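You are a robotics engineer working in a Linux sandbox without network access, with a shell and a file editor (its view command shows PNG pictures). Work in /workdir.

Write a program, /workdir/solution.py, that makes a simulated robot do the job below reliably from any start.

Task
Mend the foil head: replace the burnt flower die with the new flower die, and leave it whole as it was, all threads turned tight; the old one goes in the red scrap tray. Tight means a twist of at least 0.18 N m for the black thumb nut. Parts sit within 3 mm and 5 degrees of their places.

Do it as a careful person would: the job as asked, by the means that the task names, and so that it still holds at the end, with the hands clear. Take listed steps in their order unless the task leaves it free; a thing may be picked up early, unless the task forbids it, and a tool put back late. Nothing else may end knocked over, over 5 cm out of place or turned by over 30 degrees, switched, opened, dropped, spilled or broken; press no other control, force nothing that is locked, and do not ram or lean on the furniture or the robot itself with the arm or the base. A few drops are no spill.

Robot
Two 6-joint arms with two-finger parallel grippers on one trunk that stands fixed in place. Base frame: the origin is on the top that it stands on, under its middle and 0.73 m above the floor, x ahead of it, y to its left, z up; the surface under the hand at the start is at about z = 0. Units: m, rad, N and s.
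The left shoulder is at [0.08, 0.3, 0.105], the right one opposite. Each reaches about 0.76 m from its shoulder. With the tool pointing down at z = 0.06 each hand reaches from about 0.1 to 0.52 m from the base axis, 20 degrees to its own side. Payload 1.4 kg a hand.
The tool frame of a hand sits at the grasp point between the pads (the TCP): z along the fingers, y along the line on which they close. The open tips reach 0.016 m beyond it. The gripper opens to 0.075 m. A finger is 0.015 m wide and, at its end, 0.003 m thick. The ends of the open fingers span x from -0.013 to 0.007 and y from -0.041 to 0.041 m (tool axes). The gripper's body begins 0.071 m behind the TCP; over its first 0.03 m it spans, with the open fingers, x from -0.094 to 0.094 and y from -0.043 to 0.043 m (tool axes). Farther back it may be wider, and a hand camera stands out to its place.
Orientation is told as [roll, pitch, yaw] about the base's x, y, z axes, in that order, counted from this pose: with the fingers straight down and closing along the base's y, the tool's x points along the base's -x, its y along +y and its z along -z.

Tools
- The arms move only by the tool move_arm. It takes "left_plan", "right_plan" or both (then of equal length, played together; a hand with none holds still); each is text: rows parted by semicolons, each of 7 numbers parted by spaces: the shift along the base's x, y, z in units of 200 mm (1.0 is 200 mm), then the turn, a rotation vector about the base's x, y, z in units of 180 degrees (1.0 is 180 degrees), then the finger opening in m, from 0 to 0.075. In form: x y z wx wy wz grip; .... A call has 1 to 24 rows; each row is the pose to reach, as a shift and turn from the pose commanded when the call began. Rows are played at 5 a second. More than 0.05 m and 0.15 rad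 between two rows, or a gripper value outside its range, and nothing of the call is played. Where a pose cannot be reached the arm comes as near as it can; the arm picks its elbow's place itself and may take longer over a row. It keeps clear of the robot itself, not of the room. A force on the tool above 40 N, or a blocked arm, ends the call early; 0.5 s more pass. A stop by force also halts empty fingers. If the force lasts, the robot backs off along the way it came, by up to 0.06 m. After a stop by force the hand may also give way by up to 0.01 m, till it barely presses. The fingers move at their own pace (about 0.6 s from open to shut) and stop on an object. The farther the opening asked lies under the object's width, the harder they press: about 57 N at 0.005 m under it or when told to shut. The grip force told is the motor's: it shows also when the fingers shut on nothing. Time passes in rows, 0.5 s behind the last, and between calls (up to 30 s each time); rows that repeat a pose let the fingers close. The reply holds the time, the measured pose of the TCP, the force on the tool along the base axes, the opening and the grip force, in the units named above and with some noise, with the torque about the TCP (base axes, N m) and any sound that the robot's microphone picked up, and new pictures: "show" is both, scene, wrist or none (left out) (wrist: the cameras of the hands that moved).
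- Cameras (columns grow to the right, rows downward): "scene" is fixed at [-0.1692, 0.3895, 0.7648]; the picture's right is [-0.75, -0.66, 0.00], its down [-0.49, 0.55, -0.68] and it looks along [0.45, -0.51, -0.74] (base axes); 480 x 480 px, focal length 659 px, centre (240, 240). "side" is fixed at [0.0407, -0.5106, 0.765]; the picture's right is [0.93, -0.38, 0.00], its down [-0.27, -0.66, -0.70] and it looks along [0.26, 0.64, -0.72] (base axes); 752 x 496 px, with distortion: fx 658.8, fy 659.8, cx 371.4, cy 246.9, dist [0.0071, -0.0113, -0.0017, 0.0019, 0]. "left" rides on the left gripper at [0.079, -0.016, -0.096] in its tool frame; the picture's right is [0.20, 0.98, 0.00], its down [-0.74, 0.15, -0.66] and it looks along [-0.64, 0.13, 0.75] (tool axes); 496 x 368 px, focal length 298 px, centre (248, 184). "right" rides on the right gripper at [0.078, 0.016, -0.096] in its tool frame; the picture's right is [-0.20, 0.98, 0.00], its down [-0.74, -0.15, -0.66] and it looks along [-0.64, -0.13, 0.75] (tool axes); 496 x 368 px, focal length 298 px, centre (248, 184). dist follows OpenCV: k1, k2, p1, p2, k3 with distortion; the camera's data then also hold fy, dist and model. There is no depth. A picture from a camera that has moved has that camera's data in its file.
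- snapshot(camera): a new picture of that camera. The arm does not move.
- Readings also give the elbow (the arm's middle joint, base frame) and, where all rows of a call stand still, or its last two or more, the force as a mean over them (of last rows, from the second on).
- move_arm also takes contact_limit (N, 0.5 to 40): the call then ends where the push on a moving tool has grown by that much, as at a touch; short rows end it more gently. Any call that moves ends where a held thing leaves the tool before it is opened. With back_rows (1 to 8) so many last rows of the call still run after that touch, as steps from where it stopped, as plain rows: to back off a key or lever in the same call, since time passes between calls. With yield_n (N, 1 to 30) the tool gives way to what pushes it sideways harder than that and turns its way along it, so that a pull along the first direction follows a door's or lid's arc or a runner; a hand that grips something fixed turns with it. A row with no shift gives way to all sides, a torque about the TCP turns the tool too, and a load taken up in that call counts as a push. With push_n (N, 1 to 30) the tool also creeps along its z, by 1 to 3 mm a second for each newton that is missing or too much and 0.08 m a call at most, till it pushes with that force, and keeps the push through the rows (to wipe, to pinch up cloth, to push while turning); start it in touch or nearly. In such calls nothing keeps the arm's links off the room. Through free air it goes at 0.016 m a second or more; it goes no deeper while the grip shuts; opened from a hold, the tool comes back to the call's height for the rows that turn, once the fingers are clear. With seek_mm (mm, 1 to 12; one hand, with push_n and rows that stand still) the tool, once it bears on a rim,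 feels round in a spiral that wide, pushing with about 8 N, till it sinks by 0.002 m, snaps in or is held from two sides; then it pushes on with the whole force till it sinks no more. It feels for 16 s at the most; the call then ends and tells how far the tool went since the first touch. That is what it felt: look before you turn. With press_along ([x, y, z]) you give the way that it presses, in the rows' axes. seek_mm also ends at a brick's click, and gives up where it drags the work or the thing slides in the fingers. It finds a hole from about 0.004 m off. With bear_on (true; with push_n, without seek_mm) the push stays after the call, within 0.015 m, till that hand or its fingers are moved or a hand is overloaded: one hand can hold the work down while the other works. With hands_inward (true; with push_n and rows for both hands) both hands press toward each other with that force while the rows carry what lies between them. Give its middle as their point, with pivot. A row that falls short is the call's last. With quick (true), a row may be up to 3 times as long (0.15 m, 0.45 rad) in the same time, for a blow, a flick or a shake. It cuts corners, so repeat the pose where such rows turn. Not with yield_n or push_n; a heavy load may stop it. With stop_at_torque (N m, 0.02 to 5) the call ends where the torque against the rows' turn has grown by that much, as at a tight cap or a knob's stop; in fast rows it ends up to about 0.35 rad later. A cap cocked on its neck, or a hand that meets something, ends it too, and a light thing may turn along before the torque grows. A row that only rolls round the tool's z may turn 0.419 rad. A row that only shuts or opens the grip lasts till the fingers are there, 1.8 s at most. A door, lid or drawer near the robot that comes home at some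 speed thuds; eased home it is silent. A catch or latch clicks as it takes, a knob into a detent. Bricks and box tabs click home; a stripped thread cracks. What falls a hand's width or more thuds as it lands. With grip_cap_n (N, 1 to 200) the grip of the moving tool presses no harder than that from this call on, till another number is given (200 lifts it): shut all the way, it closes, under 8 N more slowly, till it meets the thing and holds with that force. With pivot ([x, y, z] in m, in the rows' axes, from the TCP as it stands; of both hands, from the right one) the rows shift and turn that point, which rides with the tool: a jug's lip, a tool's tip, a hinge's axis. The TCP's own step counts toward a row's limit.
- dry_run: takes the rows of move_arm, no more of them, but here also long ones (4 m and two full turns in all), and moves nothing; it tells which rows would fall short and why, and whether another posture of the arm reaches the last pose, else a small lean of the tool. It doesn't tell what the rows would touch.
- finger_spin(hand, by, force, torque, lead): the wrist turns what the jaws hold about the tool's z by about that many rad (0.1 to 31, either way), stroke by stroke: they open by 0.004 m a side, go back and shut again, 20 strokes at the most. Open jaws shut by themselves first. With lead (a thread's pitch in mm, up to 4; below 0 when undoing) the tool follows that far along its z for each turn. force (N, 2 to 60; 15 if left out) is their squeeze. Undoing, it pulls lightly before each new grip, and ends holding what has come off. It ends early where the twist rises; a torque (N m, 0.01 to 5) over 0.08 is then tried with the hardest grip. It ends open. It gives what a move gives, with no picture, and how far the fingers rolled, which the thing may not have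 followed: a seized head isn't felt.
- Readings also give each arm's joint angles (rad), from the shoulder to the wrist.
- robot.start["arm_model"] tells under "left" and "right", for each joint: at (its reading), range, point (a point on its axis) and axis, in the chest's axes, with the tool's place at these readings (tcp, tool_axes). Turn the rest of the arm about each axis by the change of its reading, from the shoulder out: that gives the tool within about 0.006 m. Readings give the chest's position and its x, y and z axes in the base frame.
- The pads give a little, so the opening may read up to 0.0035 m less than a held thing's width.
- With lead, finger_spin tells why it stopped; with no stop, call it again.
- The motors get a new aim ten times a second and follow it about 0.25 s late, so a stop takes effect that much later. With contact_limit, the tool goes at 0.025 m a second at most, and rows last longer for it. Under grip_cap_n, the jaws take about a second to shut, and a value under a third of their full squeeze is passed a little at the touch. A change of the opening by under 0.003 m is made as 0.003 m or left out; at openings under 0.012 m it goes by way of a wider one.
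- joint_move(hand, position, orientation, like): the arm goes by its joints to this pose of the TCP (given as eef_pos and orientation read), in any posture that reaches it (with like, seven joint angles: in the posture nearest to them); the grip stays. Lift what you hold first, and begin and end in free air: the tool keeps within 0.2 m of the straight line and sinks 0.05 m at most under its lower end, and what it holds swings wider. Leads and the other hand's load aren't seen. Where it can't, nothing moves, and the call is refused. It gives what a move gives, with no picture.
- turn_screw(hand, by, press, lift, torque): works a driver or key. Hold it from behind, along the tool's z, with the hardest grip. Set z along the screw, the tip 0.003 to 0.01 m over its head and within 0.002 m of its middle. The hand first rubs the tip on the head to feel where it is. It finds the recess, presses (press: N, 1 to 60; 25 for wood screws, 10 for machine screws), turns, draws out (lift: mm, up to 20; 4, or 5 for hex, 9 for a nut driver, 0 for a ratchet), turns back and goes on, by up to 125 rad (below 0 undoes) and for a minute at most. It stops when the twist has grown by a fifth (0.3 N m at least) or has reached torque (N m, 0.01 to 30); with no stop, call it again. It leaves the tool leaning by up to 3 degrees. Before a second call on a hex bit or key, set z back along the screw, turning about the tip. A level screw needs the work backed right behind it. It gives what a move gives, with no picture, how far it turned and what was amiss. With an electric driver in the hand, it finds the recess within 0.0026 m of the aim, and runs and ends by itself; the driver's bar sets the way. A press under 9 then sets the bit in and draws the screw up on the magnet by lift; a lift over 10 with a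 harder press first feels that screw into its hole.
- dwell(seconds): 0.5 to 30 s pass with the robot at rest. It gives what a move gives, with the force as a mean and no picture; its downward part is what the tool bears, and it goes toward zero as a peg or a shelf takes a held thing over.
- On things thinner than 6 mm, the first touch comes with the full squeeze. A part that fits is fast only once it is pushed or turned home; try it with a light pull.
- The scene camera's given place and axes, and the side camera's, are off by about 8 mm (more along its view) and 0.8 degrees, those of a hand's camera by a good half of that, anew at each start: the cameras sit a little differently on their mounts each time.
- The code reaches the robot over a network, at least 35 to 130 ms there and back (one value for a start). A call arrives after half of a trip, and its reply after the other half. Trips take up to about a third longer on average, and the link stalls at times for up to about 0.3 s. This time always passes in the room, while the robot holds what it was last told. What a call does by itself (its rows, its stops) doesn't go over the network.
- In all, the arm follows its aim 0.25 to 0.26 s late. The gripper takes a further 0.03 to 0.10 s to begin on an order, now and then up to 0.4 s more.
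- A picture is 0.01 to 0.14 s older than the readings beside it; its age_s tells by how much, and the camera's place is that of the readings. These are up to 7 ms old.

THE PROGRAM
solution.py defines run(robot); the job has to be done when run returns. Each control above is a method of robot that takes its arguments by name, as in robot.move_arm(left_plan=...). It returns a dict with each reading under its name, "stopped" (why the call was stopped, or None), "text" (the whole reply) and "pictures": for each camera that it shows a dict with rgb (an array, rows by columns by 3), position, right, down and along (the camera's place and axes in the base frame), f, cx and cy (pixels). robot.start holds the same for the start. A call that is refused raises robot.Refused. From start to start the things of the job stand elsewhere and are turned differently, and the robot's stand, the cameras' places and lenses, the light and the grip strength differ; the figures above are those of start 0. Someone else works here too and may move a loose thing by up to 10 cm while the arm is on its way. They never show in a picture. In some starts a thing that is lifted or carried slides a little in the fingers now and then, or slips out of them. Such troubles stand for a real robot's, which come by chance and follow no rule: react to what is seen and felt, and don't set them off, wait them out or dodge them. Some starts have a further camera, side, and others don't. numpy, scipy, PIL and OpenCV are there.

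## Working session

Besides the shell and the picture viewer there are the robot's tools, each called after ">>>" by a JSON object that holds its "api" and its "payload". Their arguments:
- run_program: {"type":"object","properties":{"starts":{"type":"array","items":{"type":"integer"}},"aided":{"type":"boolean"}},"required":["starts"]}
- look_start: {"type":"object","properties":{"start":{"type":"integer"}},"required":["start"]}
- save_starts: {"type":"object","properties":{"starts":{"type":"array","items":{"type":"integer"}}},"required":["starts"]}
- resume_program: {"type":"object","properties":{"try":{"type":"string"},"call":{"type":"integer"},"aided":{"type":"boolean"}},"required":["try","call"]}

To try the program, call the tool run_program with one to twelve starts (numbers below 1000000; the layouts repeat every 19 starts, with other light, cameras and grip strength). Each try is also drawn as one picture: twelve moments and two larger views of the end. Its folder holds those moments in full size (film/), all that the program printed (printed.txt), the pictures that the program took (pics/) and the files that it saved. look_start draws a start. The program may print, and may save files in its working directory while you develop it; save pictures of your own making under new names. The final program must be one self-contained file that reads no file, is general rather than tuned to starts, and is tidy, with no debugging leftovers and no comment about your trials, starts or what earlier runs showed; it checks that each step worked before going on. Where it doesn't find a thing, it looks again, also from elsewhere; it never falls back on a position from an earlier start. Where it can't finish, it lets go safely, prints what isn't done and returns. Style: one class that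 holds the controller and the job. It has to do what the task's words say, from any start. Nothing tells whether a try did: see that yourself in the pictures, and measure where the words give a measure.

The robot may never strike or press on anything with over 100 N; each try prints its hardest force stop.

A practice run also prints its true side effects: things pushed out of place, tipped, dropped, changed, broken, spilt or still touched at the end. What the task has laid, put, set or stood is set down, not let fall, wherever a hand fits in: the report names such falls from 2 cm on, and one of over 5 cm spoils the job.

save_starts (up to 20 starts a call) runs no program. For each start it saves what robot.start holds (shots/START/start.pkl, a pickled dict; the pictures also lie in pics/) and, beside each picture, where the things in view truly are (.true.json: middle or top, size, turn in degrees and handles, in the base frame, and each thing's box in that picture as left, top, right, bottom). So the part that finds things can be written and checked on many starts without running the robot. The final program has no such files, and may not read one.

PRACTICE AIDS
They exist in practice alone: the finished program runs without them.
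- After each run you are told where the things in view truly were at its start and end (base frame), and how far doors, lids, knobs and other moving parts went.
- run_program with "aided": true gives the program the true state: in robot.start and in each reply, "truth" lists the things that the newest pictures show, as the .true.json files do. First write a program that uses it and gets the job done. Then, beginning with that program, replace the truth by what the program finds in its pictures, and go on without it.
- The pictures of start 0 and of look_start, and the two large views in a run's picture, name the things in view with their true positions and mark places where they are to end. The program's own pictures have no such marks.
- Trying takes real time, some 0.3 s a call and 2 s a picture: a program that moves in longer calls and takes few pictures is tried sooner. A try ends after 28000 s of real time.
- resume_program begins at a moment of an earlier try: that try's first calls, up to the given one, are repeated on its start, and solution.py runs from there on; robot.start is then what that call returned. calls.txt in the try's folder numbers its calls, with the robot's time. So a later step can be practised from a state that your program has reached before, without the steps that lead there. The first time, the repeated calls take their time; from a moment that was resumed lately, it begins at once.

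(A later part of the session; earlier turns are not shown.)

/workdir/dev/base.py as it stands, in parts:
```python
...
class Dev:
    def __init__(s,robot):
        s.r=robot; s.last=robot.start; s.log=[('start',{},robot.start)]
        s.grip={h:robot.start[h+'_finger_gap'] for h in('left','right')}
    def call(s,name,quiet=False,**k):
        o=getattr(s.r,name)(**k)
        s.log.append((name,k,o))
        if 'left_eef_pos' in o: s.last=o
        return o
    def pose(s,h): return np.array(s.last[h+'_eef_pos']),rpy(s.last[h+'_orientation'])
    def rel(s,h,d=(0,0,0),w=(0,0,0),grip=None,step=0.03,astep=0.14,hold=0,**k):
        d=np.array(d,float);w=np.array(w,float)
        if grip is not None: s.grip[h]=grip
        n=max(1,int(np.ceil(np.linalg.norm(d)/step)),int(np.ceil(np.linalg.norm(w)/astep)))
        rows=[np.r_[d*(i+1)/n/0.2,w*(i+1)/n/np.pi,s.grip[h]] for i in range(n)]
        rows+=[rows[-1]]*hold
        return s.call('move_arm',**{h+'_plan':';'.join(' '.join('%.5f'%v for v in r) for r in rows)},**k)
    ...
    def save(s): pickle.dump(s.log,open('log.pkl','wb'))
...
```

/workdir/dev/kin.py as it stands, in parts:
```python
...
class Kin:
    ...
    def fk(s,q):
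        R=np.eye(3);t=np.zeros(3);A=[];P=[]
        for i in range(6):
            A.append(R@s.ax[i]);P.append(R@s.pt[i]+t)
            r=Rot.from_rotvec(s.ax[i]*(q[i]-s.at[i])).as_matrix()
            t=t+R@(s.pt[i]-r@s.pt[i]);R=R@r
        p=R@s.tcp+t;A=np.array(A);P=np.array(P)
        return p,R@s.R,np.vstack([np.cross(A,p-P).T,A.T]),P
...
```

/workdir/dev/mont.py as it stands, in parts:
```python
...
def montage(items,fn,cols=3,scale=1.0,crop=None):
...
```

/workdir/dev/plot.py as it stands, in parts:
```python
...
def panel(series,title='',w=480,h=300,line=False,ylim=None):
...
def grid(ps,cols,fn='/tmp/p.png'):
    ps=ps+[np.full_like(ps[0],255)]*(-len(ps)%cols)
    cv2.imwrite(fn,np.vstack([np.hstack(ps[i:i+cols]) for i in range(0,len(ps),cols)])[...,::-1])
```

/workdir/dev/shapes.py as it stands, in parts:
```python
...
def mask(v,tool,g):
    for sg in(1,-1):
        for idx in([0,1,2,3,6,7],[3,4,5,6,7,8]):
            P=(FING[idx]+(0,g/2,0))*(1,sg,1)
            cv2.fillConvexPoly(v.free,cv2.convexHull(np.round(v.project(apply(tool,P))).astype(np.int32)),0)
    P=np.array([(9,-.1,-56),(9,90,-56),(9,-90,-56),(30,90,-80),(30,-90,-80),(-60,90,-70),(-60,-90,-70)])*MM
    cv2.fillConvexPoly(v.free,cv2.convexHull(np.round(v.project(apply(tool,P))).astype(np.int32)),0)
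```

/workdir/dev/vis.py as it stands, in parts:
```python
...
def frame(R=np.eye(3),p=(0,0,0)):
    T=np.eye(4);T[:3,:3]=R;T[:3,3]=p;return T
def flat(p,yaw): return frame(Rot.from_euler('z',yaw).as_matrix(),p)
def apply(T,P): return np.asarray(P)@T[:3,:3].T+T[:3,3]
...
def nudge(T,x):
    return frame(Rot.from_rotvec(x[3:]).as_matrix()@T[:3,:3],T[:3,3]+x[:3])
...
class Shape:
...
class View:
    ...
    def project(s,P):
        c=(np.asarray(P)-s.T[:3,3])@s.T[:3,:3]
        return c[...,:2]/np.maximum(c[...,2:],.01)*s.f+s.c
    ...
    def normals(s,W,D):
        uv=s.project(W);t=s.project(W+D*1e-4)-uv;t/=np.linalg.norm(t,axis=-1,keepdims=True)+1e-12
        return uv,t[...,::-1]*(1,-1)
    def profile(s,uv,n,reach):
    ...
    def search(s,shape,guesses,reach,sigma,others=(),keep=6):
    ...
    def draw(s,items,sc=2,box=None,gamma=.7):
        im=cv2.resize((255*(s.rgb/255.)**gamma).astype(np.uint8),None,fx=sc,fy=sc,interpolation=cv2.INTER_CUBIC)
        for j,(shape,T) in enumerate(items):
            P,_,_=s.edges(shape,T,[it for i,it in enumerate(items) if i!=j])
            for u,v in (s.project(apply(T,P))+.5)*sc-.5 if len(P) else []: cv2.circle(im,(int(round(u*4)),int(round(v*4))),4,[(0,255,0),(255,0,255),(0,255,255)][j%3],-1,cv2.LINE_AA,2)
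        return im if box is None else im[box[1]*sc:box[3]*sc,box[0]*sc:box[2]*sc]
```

View /tmp/p.png

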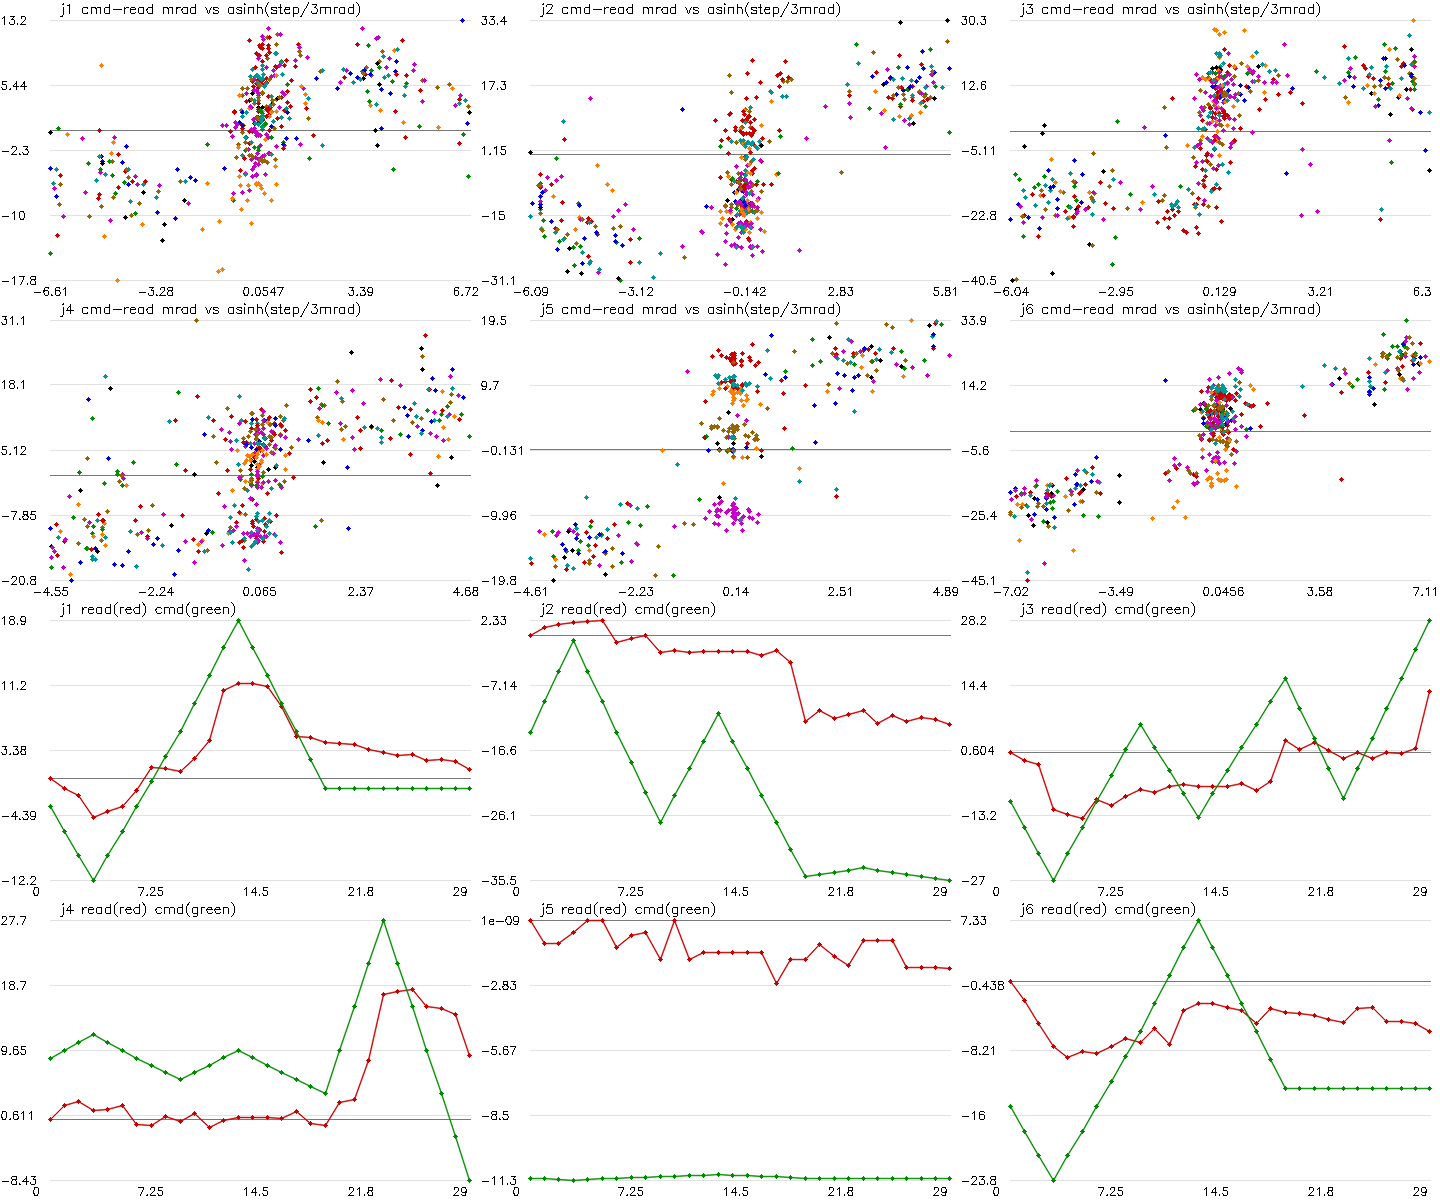

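```bash
cd /workdir; cat > dev/fitfinger.py <<'E'
import sys;sys.path.insert(0,'dev')
from kin import *;from shapes import *;from mont import *
from scipy.optimize import least_squares
from scipy.sparse import lil_matrix
V0=np.array([(6.5,0,16.5),(7,4.5,-60),(6.5,3,16.5),(6.5,7.4,-11),(5,24.5,-50),(-5,0,15.5),(-50,4.5,-60)],float)
SEG=[(0,1,.03,.8),(2,3,.03,.85),(3,4,.12,.85),(5,6,.03,.75),(0,5,.15,.85),(0,2,.3,.7)]
def mount(h):
    sg=1 if h=='left' else -1
    R=np.array([[.203*sg,.979,0],[-.739,.153*sg,-.656],[-.642,.133*sg,.755]]).T
    u,_,vt=np.linalg.svd(R);return frame(u@vt,(.079,-.0166*sg,-.0958))
def samples(V,g,eye):
    P=[];D=[];I=[]
    for sg in(1,-1):
        W=(V+(0,g*500,0))*(1,sg,1)*MM
        inner=(eye[1]*sg<g/2-.004)
        for j,(a,b,t0,t1) in enumerate(SEG):
            if j in(3,4) and not inner: continue
            if j==0 and abs(eye[1]*sg-g/2)<.008: continue
            if g<.01 and j in(0,3,4): continue
            n=[20,10,14,20,5,3][j]
            for t in np.linspace(t0,t1,n): P.append(W[a]+t*(W[b]-W[a]));D.append((W[b]-W[a])/np.linalg.norm(W[b]-W[a]));I.append((sg,a,b,t,j))
    return np.array(P),np.array(D),np.array(I)
class FS(Shape):
    def __init__(s,V,g): Shape.__init__(s);s.V=V;s.g=g
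    def outline(s,eye): P,D,I=samples(s.V,s.g,eye);return P,D,I
if __name__=='__main__':
    groups=[]
    for s in range(19):
        for h in('left','right'):
            o=pickle.load(open(f'shots/{s}/start.pkl','rb'));g=[(o['pictures'][h],o[h+'_finger_gap'])]
            try:
                log=pickle.load(open(f'runs/003_start{s}/log.pkl','rb'));n=0
                for i,(nm,a,o) in enumerate(log):
                    if nm=='snapshot' and a['camera']==h and n<6:
                        n+=1
                        if log[i-1][2][h+'_finger_gap']>.01: g.append((o['pictures'][h],log[i-1][2][h+'_finger_gap']))
            except FileNotFoundError: pass
            groups.append((s,h,[(View(p,mount(h)),x) for p,x in g]))
    V=V0.copy();X=[];rng=np.random.default_rng(0)
    for s,h,g in groups:
        v,x=g[0];G=[frame(p=rng.normal(size=3)*.003) for _ in range(40)]
        T,q,n=v.search(FS(V,x),G,24,[.004]*3+[.008]*3);X.append(gap(T,np.eye(4)))
    X=np.array(X)
    for it,wd in enumerate((2.5,2,1.5,1,.8,.8)):
        M=[]
        for gi,(s,h,g) in enumerate(groups):
            T=nudge(np.eye(4),X[gi])
            for v,x in g:
                P,D,I=samples(V,x,apply(inv(T),v.T[:3,3]));uv,n=v.normals(apply(T,P),D@T[:3,:3].T);at,e=v.profile(uv,n,np.ceil(2.5*wd)+1)
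                w=e*np.exp(-.5*(at/wd)**2);tot=w.sum(1);r=(w*at).sum(1)/(tot+1e-9);wt=tot/(tot+.4)
                M.append((gi,v,x,I,uv+n*r[:,None],n,wt))
        def res(z):
            V=z[:21].reshape(7,3);X=z[21:].reshape(-1,6)*1e-3;out=[]
            for gi,v,x,I,uv,n,wt in M:
                T=nudge(np.eye(4),X[gi]);a,b=V[I[:,1].astype(int)],V[I[:,2].astype(int)]
                P=(a+I[:,3:4]*(b-a)+(0,x*500,0))*MM;P[:,1]*=I[:,0]
                out.append(((v.project(apply(T,P))-uv)*n).sum(1)*np.sqrt(wt))
            C=np.array([gap(inv(nudge(np.eye(4),X[i]))@mount(g[1]),mount(g[1])) for i,g in enumerate(groups)])
            return np.concatenate(out+[(C/([.0025]*3+[.005]*3)).ravel(),((V-V0)/5).ravel()])
        z=np.r_[V.ravel(),X.ravel()*1e3];N=sum(len(m[3]) for m in M);Sp=lil_matrix((N+6*len(groups)+21,len(z)));Sp[:,:21]=1;k=0
        for m in M: Sp[k:k+len(m[3]),21+6*m[0]:27+6*m[0]]=1;k+=len(m[3])
        for i in range(len(groups)): Sp[N+6*i:N+6*i+6,21+6*i:27+6*i]=1
        from scipy.optimize._numdiff import approx_derivative
        for _ in range(2):
            Jm=approx_derivative(res,z,sparsity=Sp.tocsr(),method='2-point',abs_step=1e-4).toarray();f=res(z);z=z-np.linalg.solve(Jm.T@Jm,Jm.T@f)
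        V=z[:21].reshape(7,3);X=z[21:].reshape(-1,6)*1e-3;f=res(z)
        print(wd,np.sqrt((f[:N]**2).mean()).round(3),np.mean([m[-1].mean() for m in M]).round(2))
    print(V.round(2).tolist());C=f[N:N+6*len(groups)].reshape(-1,6)*([2.5]*3+[.286]*3);print(C.mean(0).round(2),C.std(0).round(2),abs(C).max(0).round(2))
    print(np.round([m[-1].mean() for m in M if m[2]>.07][:60],2))
    pickle.dump((V,{(s,h):inv(nudge(np.eye(4),X[i]))@mount(h) for i,(s,h,g) in enumerate(groups)}),open('dev/finger.pkl','wb'))
    s,h,g=groups[2];montage([(x,v.draw([(FS(V,x),nudge(np.eye(4),X[2]))],3,(90,110,420,330))) for v,x in g[1:4:2]],'/tmp/m.png',2)
E
time python3 dev/fitfinger.py
```

```text
2.5 0.63 0.6
2 0.478 0.65
1.5 0.359 0.62
1 0.286 0.64
0.8 0.263 0.64
0.8 0.252 0.65
[[5.7, -0.19, 16.06], [9.61, 2.45, -57.22], [6.27, 2.61, 16.93], [6.4, 7.57, -10.94], [6.38, 24.62, -51.89], [-6.53, -0.26, 15.0], [-63.03, 2.87, -48.52]]
[ 0.08  0.68 -0.08 -0.03 -0.    0.  ] [4.43 2.96 4.55 0.24 0.26 0.21] [13.1   7.29  9.82  0.67  0.69  0.58]
[0.7  0.66 0.67 0.65 0.68 0.71 0.72 0.65 0.59 0.67 0.67 0.53 0.69 0.73
 0.73 0.69 0.63 0.64 0.64 0.6  0.59 0.59 0.59 0.63 0.69 0.61 0.63 0.62
 0.62 0.62 0.61 0.66 0.64 0.61 0.65 0.62 0.63 0.66 0.67 0.64 0.54 0.61
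 0.61 0.61 0.68 0.69 0.69 0.66 0.69 0.71 0.71 0.63 0.68 0.64 0.65 0.67
 0.68 0.63 0.6  0.61]
real	0m18.925s
user	0m19.851s
sys	0m0.544s
```

View /tmp/m.png

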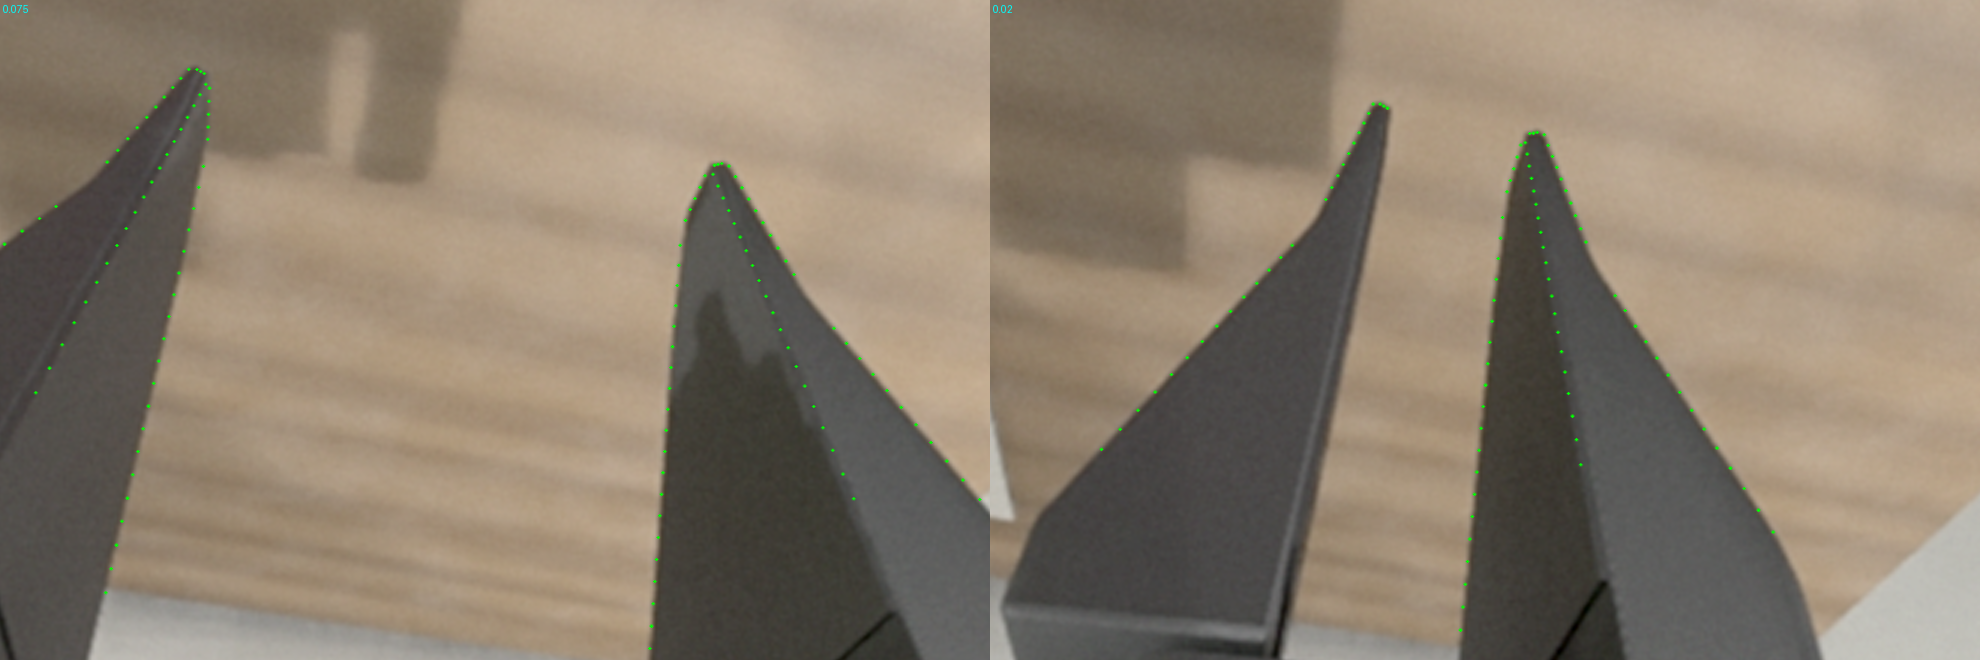

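```bash
cd /workdir; cat > dev/headfits.py <<'E'
import sys;sys.path.insert(0,'dev')
from kin import *;from shapes import *;from mont import *
from fitfinger import mount
from collections import defaultdict
V,MT=pickle.load(open('dev/finger.pkl','rb'));rng=np.random.default_rng(1);out=[];stat=defaultdict(list)
try: old={(d['s'],d['i']):d for d in pickle.load(open('dev/headfits.pkl','rb'))}
except FileNotFoundError: old={}
for s in (0,1,2,9,10,12,16):
    log=pickle.load(open(f'runs/003_start{s}/log.pkl','rb'))
    c=[t for t in log[0][2]['truth'] if 'guide' in t['name']][0]['centre'];H=flat((c[0],c[1],0),np.pi/2);n={'left':0,'right':0}
    for i,(nm,a,o) in enumerate(log):
        if nm!='snapshot':continue
        h=a['camera'];n[h]+=1
        if n[h]<=5: continue
        r=log[i-1][2];pic=o['pictures'][h];tool=View(pic).T@inv(mount(h));v=View(pic,tool@MT[s,h]);mask(v,tool,r[h+'_finger_gap'])
        if (s,i) in old: T=inv(old[s,i]['true']@inv(tool))@H
        else: T,q,m=v.search(HEAD,[nudge(H,rng.normal(size=6)*[0,0,.007,.04,.04,.05]) for _ in range(40)],44,[.02]*3+[.1]*3,keep=4)
        T,q,m,f=v.fit(HEAD,T,T,[.02]*3+[.1]*3,widths=(1.5,1,.8,.8),info=True)
        out.append(dict(s=s,i=i,h=h,n=n[h],q=q,m=m,tool=tool,true=H@inv(T)@tool,joints=np.array(r[h+'_joint angles'])[J],F=r[h+'_wrist_force'],Tq=r[h+'_torque'],H=f['H'],Thead=H))
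        if q>.55 and n[h]<18:
            Gl=f['G']@T[:3,:3]*1e-3
            for t in set(f['tag']):
                k=f['tag']==t;P=f['P'][k].copy()
                if ' z' in t or 'sil' in t:
                    if 'screw' in t: P[:,:2]-=np.sign(P[:,:2])*[.096,.0265]
                    else: P[:,0]-=np.sign(P[:,0])*.064
                    e=P*[1,1,0]/np.linalg.norm(P[:,:2],axis=1)[:,None]
                else:
                    e=np.cross(f['D'][k],[0,0,1]);e*=np.sign((e*P).sum(1))[:,None]
                stat[t].append(np.c_[(Gl[k]*e).sum(1),Gl[k][:,2],f['r'][k],f['wt'][k]])
pickle.dump(out,open('dev/headfits.pkl','wb'))
print(np.percentile([d['q'] for d in out],[0,2,10,50,90]).round(2))
for t in sorted(stat):
    A=np.vstack(stat[t]);w=A[:,3];x=np.linalg.solve(A[:,:2].T@(A[:,:2]*w[:,None])+np.eye(2),A[:,:2].T@(w*A[:,2]))
    print('%-18s n %5d w %.2f out %.2f up %.2f'%(t,len(A),w.mean(),*x))
E
time python3 dev/headfits.py
```

```text
[0.58 0.64 0.7  0.8  0.84]
block              n  1939 w 0.53 out 0.00 up -0.01
blockx24           n  2292 w 0.44 out 0.11 up -0.63
blockx4            n  1561 w 0.58 out 0.19 up 1.26
blocky24           n   245 w 0.05 out 0.71 up 0.42
blocky4            n  7078 w 0.63 out 0.13 up 1.03
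die                n  2441 w 0.37 out 0.00 up -0.01
diex31             n  4785 w 0.67 out 0.13 up 0.22
diey31             n  4755 w 0.68 out 0.15 up -0.05
frame              n   680 w 0.67 out 0.00 up 0.00
frameholex10       n   652 w 0.56 out -0.32 up -2.01
frameholey10       n   563 w 0.44 out 0.11 up -0.22
framex0            n  1701 w 0.72 out -0.11 up -0.36
framex10           n  2805 w 0.59 out 0.11 up -0.19
framey0            n  7074 w 0.69 out 0.18 up 0.74
framey10           n  8770 w 0.65 out -0.01 up -0.40
guide              n   681 w 0.46 out 0.00 up -0.00
guideholex10       n  3885 w 0.69 out 0.05 up -0.39
guideholey10       n  3849 w 0.64 out 0.12 up -0.50
guidex0            n  1572 w 0.69 out 0.04 up -0.01
guidex10           n  2960 w 0.68 out 0.26 up 0.03
guidey0            n  6792 w 0.64 out -0.10 up 0.21
guidey10           n 13579 w 0.72 out 0.07 up -0.17
nutr12.7 z10       n  5372 w 0.61 out -0.17 up 0.17
nutr12.7 z22       n  9613 w 0.63 out -0.11 up -0.19
nutr4.2 z22        n  3205 w 0.64 out -0.04 up 0.09
nutr7.5 z0         n  2212 w 0.61 out -0.51 up 0.31
platex0            n  1857 w 0.64 out -0.26 up -0.57
platex4            n  4249 w 0.55 out -0.15 up 0.17
platey0            n  9217 w 0.65 out -0.07 up -0.78
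platey4            n 11688 w 0.65 out 0.03 up 0.10
screwr4 z4.5       n  4340 w 0.57 out 0.10 up 0.51
sil r12.7          n  4026 w 0.70 out -0.03 up -0.06
sil r7.5           n   171 w 0.62 out -0.51 up -0.00
real	2m8.970s
user	2m8.838s
sys	0m0.312s
```

```bash
cd /workdir; cat > /tmp/t.py <<'E'
import sys;sys.path.insert(0,'dev')
from kin import *;from vis import *;from plot import *
import pickle
np.set_printoptions(linewidth=200,suppress=True,precision=1)
D=pickle.load(open('dev/headfits.pkl','rb'))
W=np.array([1,1,1,.15,.15,.15])
RES=[]
for s in (0,1,2,9,10,12,16):
  st=pickle.load(open(f'shots/{s}/start.pkl','rb'))
  for h in('left','right'):
    k=Kin(st,h);d=[x for x in D if x['s']==s and x['h']==h and x['n']<18]
    if len(d)<8: continue
    E=np.array([gap(x['true'],x['tool']) for x in d]);Js=np.array([k.fk(x['joints'])[2] for x in d])
    A=(Js*W[:,None]).reshape(-1,6);b=(E*W).ravel();x=np.linalg.lstsq(A,b,rcond=None)[0];r=(E-Js@x)
    dq=np.array([np.linalg.solve(j,e) for j,e in zip(Js,E)])
    print(s,h[0],'meanE',E.mean(0)*[1e3,1e3,1e3,57,57,57],'dq',x*1e3,'res',r.std(0)*[1e3,1e3,1e3,57,57,57],'dq sd',dq.std(0)*1e3)
    tq=np.array([j.T@np.r_[x['F'],x['Tq']] for j,x in zip(Js,d)])
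    RES.append((np.array([x['joints'] for x in d]),dq-dq.mean(0),tq))
grid([panel([(q[:,j],e[:,j]*1e3) for q,e,t in RES],'dq%d vs q'%(j+1)) for j in range(6)]+[panel([(t[:,j],e[:,j]*1e3) for q,e,t in RES],'dq%d vs torque'%(j+1)) for j in range(6)],3)
E
python3 /tmp/t.py
```

```text
0 l meanE [ 2.1  2.1  3.7  2.9 -1.   1. ] dq [ 12.7  25.6 -41.7  44.   47.   28.4] res [1.  1.  0.4 0.1 0.3 0.3] dq sd [4.9 5.7 6.9 4.7 5.3 5.6]
0 r meanE [ 2.9 -6.2  0.8 -3.6  0.4 -4. ] dq [ -9.2  38.5 -46.8  66.   31.6  60.5] res [1.2 1.7 0.8 0.5 0.3 0.5] dq sd [ 5.3 12.9 18.  13.5  6.4 10.7]
1 l meanE [-2.5 -2.2  1.4 -0.2  1.9 -0.3] dq [ -5.3  19.5 -29.4  27.1 -31.4  -8.4] res [1.5 1.4 1.3 0.2 0.4 0.3] dq sd [ 5.1  7.4 11.4 11.1  5.3  6.4]
1 r meanE [ 2.6 -6.4  1.9 -1.7  2.   0.5] dq [-20.2  30.8 -39.9  54.6  -7.5 -29.5] res [0.7 2.  0.8 0.5 0.5 0.4] dq sd [ 6.  10.8 12.4 10.2 10.4  9.7]
2 l meanE [-3.3 -6.4  2.4  0.1 -0.9 -0.4] dq [ 21.8  12.3 -28.3  10.1  14.2  15.5] res [1.7 1.6 1.1 0.1 0.5 0.3] dq sd [ 5.7  9.5 15.3  9.3  7.7  5.7]
2 r meanE [ 2.3 -1.5  3.7 -0.7  1.9  3.5] dq [ -8.1  32.6 -45.1  45.8 -11.5 -68.3] res [1.5 1.  0.7 0.3 0.6 0.2] dq sd [ 8.6  9.7 10.   9.9  7.5  9.9]
9 l meanE [ 4.8  2.8  0.1  3.  -0.4 -2.7] dq [  0.8  41.8 -58.   58.5  24.8 -46.9] res [1.4 1.6 0.7 0.2 0.3 0.3] dq sd [ 4.   9.4 17.   7.2  6.1  4.2]
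9 r meanE [ 3.4 -1.   3.5 -1.4  1.1  3. ] dq [ -2.4  32.9 -40.   36.6   4.2 -54.9] res [1.3 1.7 1.3 0.7 0.8 0.4] dq sd [12.4 13.2 12.8 11.5 14.3 17.5]
10 l meanE [ 7.6 12.9  0.8  4.   2.4 -1.4] dq [-37.7  50.9 -51.5  81.4   4.1 -62.6] res [0.9 1.7 0.8 0.2 0.4 0.2] dq sd [6.8 5.7 7.9 6.8 4.7 5.1]
10 r meanE [-2.6  6.5  1.8  0.6  0.1  3.6] dq [ 19.6  14.1 -26.7   6.5  -6.5 -42.2] res [1.5 1.  1.5 0.3 0.6 0.3] dq sd [ 6.4  8.6 11.8 11.9  9.2  6.1]
12 l meanE [ 4.4 10.4  0.9  3.5  1.5  2.2] dq [-23.8  36.8 -48.2  77.6   6.   15.1] res [0.9 1.6 0.6 0.2 0.5 0.3] dq sd [6.2 7.1 9.7 6.7 8.5 5.5]
12 r meanE [ 1.2 -2.8  1.6 -2.   1.   0. ] dq [ -4.6  30.6 -31.2  39.3   9.8  -4. ] res [1.  1.1 1.1 0.2 0.5 0.3] dq sd [6.4 7.  8.4 7.3 8.1 7.7]
16 l meanE [ 8.1 13.4  1.2  4.3  2.1  2.2] dq [-42.4  51.1 -53.4  84.6  13.6  -4.7] res [0.8 1.9 0.9 0.3 0.3 0.2] dq sd [7.  7.2 8.6 6.7 5.1 5.9]
16 r meanE [ 6.  -3.9  2.2 -2.8  0.   1.5] dq [ -5.3  40.1 -56.2  57.2  25.8 -31.5] res [1.4 1.4 0.6 0.3 0.5 0.3] dq sd [ 6.4  8.3 11.2  7.6  8.3  6. ]
```

View /tmp/p.png

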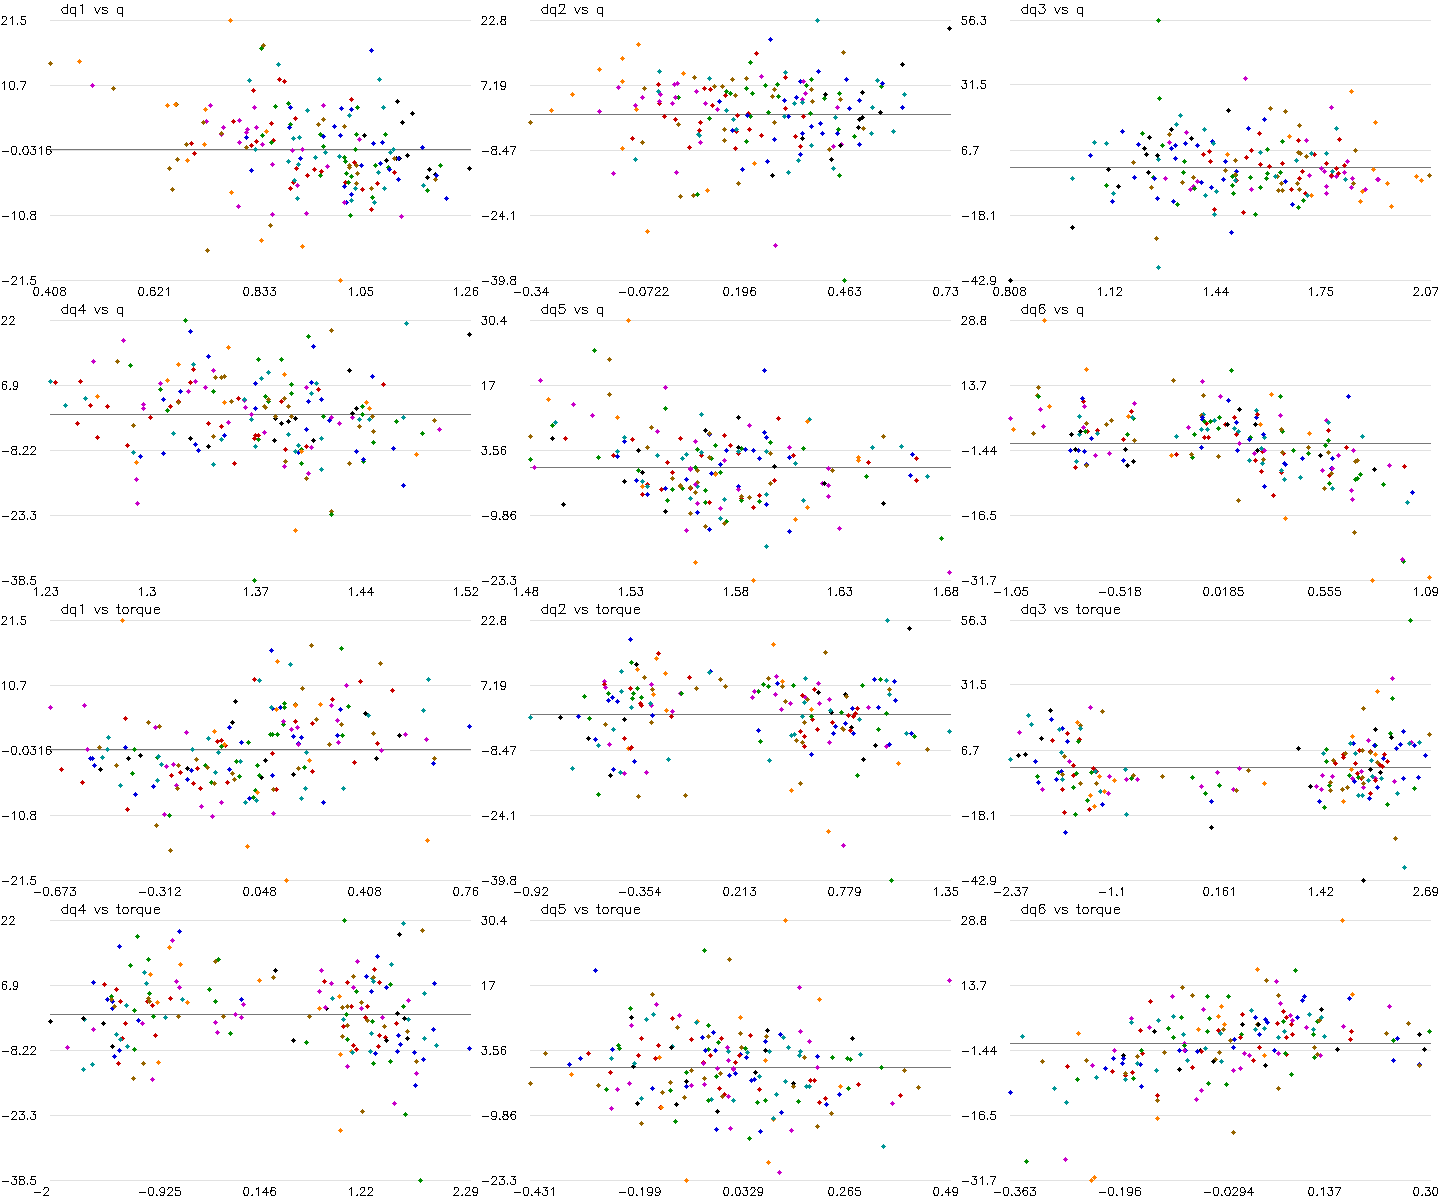

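```bash
cd /workdir; cat > /tmp/t.py <<'E'
import sys;sys.path.insert(0,'dev')
from kin import *;from vis import *;from plot import *
import pickle
np.set_printoptions(linewidth=200,suppress=True,precision=2)
D=pickle.load(open('dev/headfits.pkl','rb'))
W=np.array([1,1,1,.15,.15,.15]);ps=[]
for s in (0,1):
    d=[x for x in D if x['s']==s and x['n']>=17 and x['h']==('left','right')[s]]
    a=np.array([gap(x['true'],d[0]['true']) for x in d]);b=np.array([gap(x['tool'],d[0]['tool']) for x in d])
    for j in range(3): ps.append(panel([(range(len(d)),a[:,j]*1e3),(range(len(d)),b[:,j]*1e3)],'xyz'[j]+' seen(red) read(green)',line=True))
grid(ps,3)
G=[]
for s in (0,1,2,9,10,12,16):
  log=pickle.load(open(f'runs/003_start{s}/log.pkl','rb'))
  for h in('left','right'):
    k=Kin(log[0][2],h);d=[x for x in D if x['s']==s and x['h']==h and x['n']<18]
    for x in d:
        prev=[o for n,a,o in log[:x['i']-1] if h+'_joint angles' in o][-1]
        x['dir']=np.clip((x['joints']-np.array(prev[h+'_joint angles'])[J])/.02,-1,1);x['J']=k.fk(x['joints'])[2];x['g']=len(G);x['E']=gap(x['true'],x['tool'])
    G.append(d)
def skew(v): return np.cross(np.eye(3),v)
def solve(mountsd,back,slope,base=0):
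    n=len(G);A=[];b=[]
    for d in G:
        for x in d:
            r=np.zeros((6,18*n+6+24));g=18*x['g'];R=x['tool'][:3,:3]
            r[:,g:g+6]=x['J'];r[:3,g+6:g+9]=R;r[3:,g+9:g+12]=R;r[:3,g+12:g+15]=np.eye(3)
            r[:,-30:-24]=x['J']*x['dir']
            q=x['joints'];f=np.array([q[1]-.25,q[2]-1.5,q[3]-1.37,np.sin(q[5])])
            r[:,-24:]=np.concatenate([x['J']*v for v in f],1)
            A.append(r*W[:,None]/5e-4);b.append(x['E']*W/5e-4)
    A=np.vstack(A);b=np.concatenate(b);sd=np.r_[np.tile([.1]*6+[mountsd*.001]*3+[mountsd*.005]*3+[base*.002]*6,n),[back]*6,[slope]*24]+1e-9
    x=np.linalg.solve(A.T@A+np.diag(sd**-2.),A.T@b);r=((b-A@x).reshape(-1,6)*5e-4/W)
    print(mountsd,back,slope,base,'res',r.std(0)*[1e3,1e3,1e3,57,57,57],'mad',np.median(abs(r),0)*1.48*[1e3,1e3,1e3,57,57,57]);return x
solve(0,0,0);solve(1,0,0);solve(0,.01,0);solve(1,.01,0);x=solve(1,.01,.1);x=solve(1,.01,.1,1)
print(x[-30:-24]*1e3);print(x[-24:].reshape(4,6)*1e3);X=x[:-30].reshape(-1,18)*1e3;print(X.mean(0));print(X.std(0))
E
python3 /tmp/t.py
```

```text
0 0 0 0 res [1.25 1.5  0.95 0.35 0.48 0.31] mad [1.12 1.34 0.91 0.29 0.46 0.34]
1 0 0 0 res [1.05 1.36 0.99 0.27 0.36 0.31] mad [1.01 1.3  0.87 0.25 0.34 0.33]
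0 0.01 0 0 res [0.98 1.23 0.92 0.3  0.46 0.23] mad [0.98 0.98 0.88 0.23 0.41 0.19]
1 0.01 0 0 res [0.76 1.05 0.95 0.24 0.32 0.23] mad [0.8  0.8  0.93 0.22 0.3  0.17]
1 0.01 0.1 0 res [0.7  0.97 0.83 0.23 0.3  0.19] mad [0.73 0.82 0.79 0.22 0.29 0.16]
1 0.01 0.1 1 res [0.59 0.66 0.63 0.21 0.29 0.19] mad [0.62 0.55 0.59 0.2  0.29 0.15]
[-3.17 -1.42 -0.33 -1.98 -3.24 -2.32]
[[ -5.21  19.89  -6.08  -0.17 -12.15  18.72]
 [  2.44  27.76 -38.99  36.72  -7.86  42.07]
 [ 11.78  30.88 -57.71  23.64   7.44  48.67]
 [ -2.72   2.34  -3.02   2.96  -7.28  -0.12]]
[ -3.87  22.13 -29.23  42.74   8.47 -13.39  -0.48  -0.21  -0.04  -0.78   4.39   0.18   2.21  -0.6    0.2    0.     0.     0.  ]
[ 8.21  8.08 11.91 22.12 20.54 40.07  0.83  1.    0.41  3.26  3.32  1.16  5.57  2.    1.51  0.    0.    0.  ]
```

View /tmp/p.png

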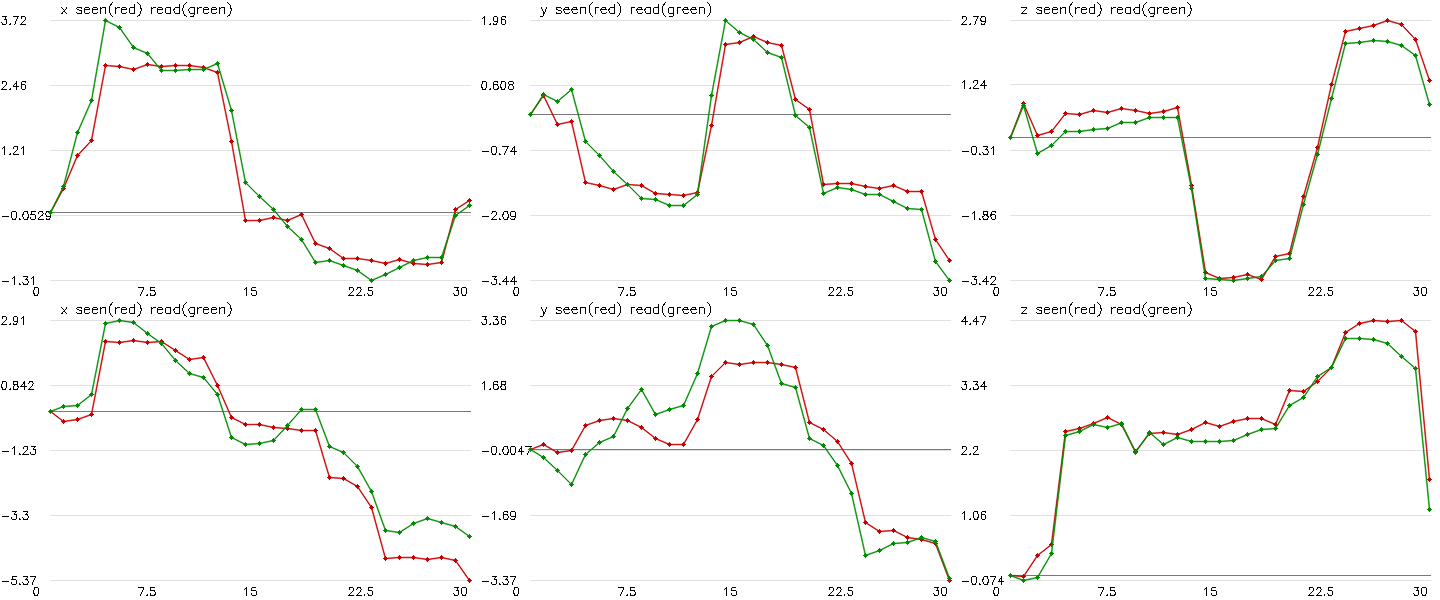

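```bash
cd /workdir; sed -i "s/s.grip={h:robot.start\[h+'_finger_gap'\] for h in('left','right')}/s.grip={h:.075 for h in('left','right')}/" dev/base.py
cat > dev/e3.py <<'E'
def run(robot):
    d=Dev(robot);rng=np.random.default_rng(1);res=[]
    try:
        h='right';k=Kin(robot.start,h)
        d.rel(h,(-.1,0,0));d.rel(h,(0,.0,0),(0,0,.6))
        p,R=d.pose(h);w=np.array([7,17,-17,12,-13,20])*1e-3
        Jc=k.fk(np.array(d.last[h+'_joint angles'])[J])[2];x=np.zeros(6)
        alt=lambda a:[v*(-1)**i for i,v in enumerate(a)]
        dbl=lambda a:[v*(-1)**i for i,v in enumerate(a) for _ in (0,1)]
        VAR={'none':[], 'a3_10':alt(np.linspace(3,.8,10)),'a2_10':alt(np.linspace(2,.6,10)),'a4_16':alt(np.linspace(4,.8,16)),'a2.5_20':alt(np.linspace(2.5,.8,20)),'d2_10':dbl(np.linspace(2,.6,10)),'d1.6_6':dbl(np.linspace(1.7,.8,6))}
        for t in range(14):
            for nm,env in VAR.items():
                y=rng.normal(size=6)*[.006,.006,.006,.02,.02,.03];dx=y-x;x=y
                rows=[dx]+[dx+a*Jc@w for a in env]+[dx]
                o=d.call('move_arm',right_plan=';'.join(' '.join('%.5f'%v for v in np.r_[r[:3]/.2,r[3:]/np.pi,.075]) for r in rows))
                q,Q=d.pose(h);res.append((nm,np.r_[q-p,Rot.from_matrix(Q@R.T).as_rotvec()]-x))
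        pickle.dump((res,Jc),open('res.pkl','wb'))
    finally: d.save()
E
cat dev/base.py dev/kin.py dev/e3.py > solution.py
```

```text
(no output)
```

>>> {"api": "run_program", "payload": {"starts": [1,3]}}

```text
start 1: the program crashed; ended at 10 s after 6 calls; force stops 0; side effects: none; picture: runs/004_start1/film.png
truly, at the start (base frame, m): new flower die middle [0.217, -0.127, 0.016], turned 119.0 degrees; black die frame middle [0.31, -0.03, 0.029], turned -90.0 degrees; silver foil guide middle [0.31, -0.03, 0.04], turned -90.0 degrees; black thumb nut middle [0.31, 0.034, 0.055], turned -90.0 degrees; black thumb nut middle [0.31, -0.094, 0.055], turned -90.0 degrees; burnt flower die middle [0.31, -0.03, 0.032], turned -90.0 degrees; scrap top [0.202, 0.156, 0.004], turned -54.0 degrees; red scrap tray middle [0.202, 0.156, 0.015], turned -54.0 degrees; foil head leaflet middle [0.559, -0.083, 0.133], turned -91.0 degrees; white mouth seal middle [0.35, -0.595, 0.006], turned 90.0 degrees
truly, at the end (base frame, m): new flower die middle [0.217, -0.127, 0.016], turned 119.0 degrees; black die frame middle [0.31, -0.03, 0.029], turned -90.0 degrees; silver foil guide middle [0.31, -0.03, 0.04], turned -90.0 degrees; black thumb nut middle [0.31, 0.034, 0.055], turned -90.0 degrees; black thumb nut middle [0.31, -0.094, 0.055], turned -90.0 degrees; burnt flower die middle [0.31, -0.03, 0.032], turned -90.0 degrees; scrap top [0.202, 0.156, 0.004], turned -54.0 degrees; red scrap tray middle [0.202, 0.156, 0.015], turned -54.0 degrees; white mouth seal middle [0.35, -0.595, 0.006], turned 90.0 degrees; foil head leaflet middle [0.559, -0.083, 0.133], turned -91.0 degrees; orange shoulder ring middle [0.255, -0.615, 0.007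], turned 90.0 degrees; silvered glass liner middle [0.365, -0.69, 0.078], turned 90.0 degrees; black liner cushion middle [0.255, -0.705, 0.01], turned 90.0 degrees
Traceback (most recent call last):
  File "solution.py", line 85, in run
    o=d.call('move_arm',right_plan=';'.join(' '.join('%.5f'%v for v in np.r_[r[:3]/.2,r[3:]/np.pi,.075]) for r in rows))
  File "solution.py", line 11, in call
    o=getattr(s.r,name)(**k)
Refused: row 3 steps farther than a row can; nothing moved

start 3: the program crashed; ended at 10 s after 6 calls; force stops 0; side effects: none; picture: runs/004_start3/film.png
truly, at the start (base frame, m): new flower die middle [0.363, -0.234, 0.016], turned 172.0 degrees; black die frame middle [0.31, -0.08, 0.029], turned -90.0 degrees; silver foil guide middle [0.31, -0.08, 0.04], turned -90.0 degrees; black thumb nut middle [0.31, -0.016, 0.055], turned -90.0 degrees; black thumb nut middle [0.31, -0.144, 0.055], turned -90.0 degrees; burnt flower die middle [0.31, -0.08, 0.032], turned -90.0 degrees; scrap top [0.235, 0.153, 0.004], turned -89.0 degrees; foil head leaflet middle [0.554, -0.135, 0.133], turned -95.0 degrees; red scrap tray middle [0.235, 0.153, 0.015], turned -89.0 degrees; white mouth seal middle [0.35, -0.645, 0.006], turned 90.0 degrees
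truly, at the end (base frame, m): new flower die middle [0.363, -0.234, 0.016], turned 172.0 degrees; black die frame middle [0.31, -0.08, 0.029], turned -90.0 degrees; silver foil guide middle [0.31, -0.08, 0.04], turned -90.0 degrees; black thumb nut middle [0.31, -0.016, 0.055], turned -90.0 degrees; black thumb nut middle [0.31, -0.144, 0.055], turned -90.0 degrees; burnt flower die middle [0.31, -0.08, 0.032], turned -90.0 degrees; scrap top [0.235, 0.153, 0.004], turned -89.0 degrees; red scrap tray middle [0.235, 0.153, 0.015], turned -89.0 degrees; foil head leaflet middle [0.554, -0.135, 0.133], turned -95.0 degrees; white mouth seal middle [0.35, -0.645, 0.006], turned 90.0 degrees; orange shoulder ring middle [0.255, -0.665, 0.007], turned 90.0 degrees
Traceback (most recent call last):
  File "solution.py", line 85, in run
    o=d.call('move_arm',right_plan=';'.join(' '.join('%.5f'%v for v in np.r_[r[:3]/.2,r[3:]/np.pi,.075]) for r in rows))
  File "solution.py", line 11, in call
    o=getattr(s.r,name)(**k)
Refused: row 3 steps farther than a row can; nothing moved
```

```bash
cd /workdir; cat > /tmp/t.py <<'E'
import pickle,numpy as np,glob,sys
np.set_printoptions(linewidth=200,suppress=True,precision=1)
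for f in sorted(glob.glob(sys.argv[1]+'/res.pkl')):
    res,Jc=pickle.load(open(f,'rb'));print(f)
    m=np.mean([e for n,e in res if n!='none'],0)
    for nm in dict(res):
        E=np.array([e for n,e in res if n==nm])-m;Q=np.linalg.solve(Jc,E.T).T
        print('%8s'%nm,'mean',E.mean(0)[:3]*1e3,'sd',E.std(0)*[1e3,1e3,1e3,57,57,57],'joint sd',Q.std(0)*1e3)
E
python3 /tmp/t.py 'runs/004*'
```

```text
(no output)
```

```bash
cd /workdir; python3 - <<'E'
s=open('dev/e3.py').read()
s=s.replace("x=np.zeros(6)\n","x=np.zeros(6)\n        import itertools\n        w=min((np.abs(w)*np.array((1,)+sg) for sg in itertools.product((1,-1),repeat=5)),key=lambda v:np.linalg.norm(Jc@v*[1,1,1,.3,.3,.3]));print(w,(Jc@w).round(4))\n")
s=s.replace("'a4_16':alt(np.linspace(4,.8,16))","'a3_16':alt(np.linspace(3,.8,16))").replace("[.006,.006,.006,.02,.02,.03]","[.005,.005,.005,.015,.015,.02]")
open('dev/e3.py','w').write(s)
E
cat dev/base.py dev/kin.py dev/e3.py > solution.py
```

```text
(no output)
```

>>> {"api": "run_program", "payload": {"starts": [9], "aided": true}}

```text
start 9: the program ran to its end; ended at 343 s after 100 calls; force stops 0; side effects: none; picture: runs/005_start9/film.png
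truly, at the start (base frame, m): new flower die middle [0.382, -0.137, 0.016], turned 27.0 degrees; black die frame middle [0.26, -0.13, 0.029], turned -90.0 degrees; silver foil guide middle [0.26, -0.13, 0.04], turned -90.0 degrees; black thumb nut middle [0.26, -0.066, 0.055], turned -90.0 degrees; black thumb nut middle [0.26, -0.194, 0.055], turned -90.0 degrees; burnt flower die middle [0.26, -0.13, 0.032], turned -90.0 degrees; scrap top [0.215, 0.124, 0.004], turned -60.0 degrees; red scrap tray middle [0.215, 0.124, 0.015], turned -60.0 degrees; foil head leaflet middle [0.552, -0.047, 0.133], turned -83.0 degrees; white mouth seal middle [0.3, -0.695, 0.006], turned 90.0 degrees
truly, at the end (base frame, m): new flower die middle [0.382, -0.137, 0.016], turned 27.0 degrees; black die frame middle [0.26, -0.13, 0.029], turned -90.0 degrees; silver foil guide middle [0.26, -0.13, 0.04], turned -90.0 degrees; black thumb nut middle [0.26, -0.066, 0.055], turned -90.0 degrees; black thumb nut middle [0.26, -0.194, 0.055], turned -90.0 degrees; burnt flower die middle [0.26, -0.13, 0.032], turned -90.0 degrees; scrap top [0.215, 0.124, 0.004], turned -60.0 degrees; red scrap tray middle [0.215, 0.124, 0.015], turned -60.0 degrees; foil head leaflet middle [0.552, -0.047, 0.133], turned -83.0 degrees; white mouth seal middle [0.3, -0.695, 0.006], turned 90.0 degrees; orange shoulder ring middle [0.205, -0.715, 0.007], turned 90.0 degrees
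[ 0.007  0.017 -0.017  0.012  0.013  0.02 ] [ 0.0013  0.0004  0.0006 -0.015   0.0108 -0.0125]
```

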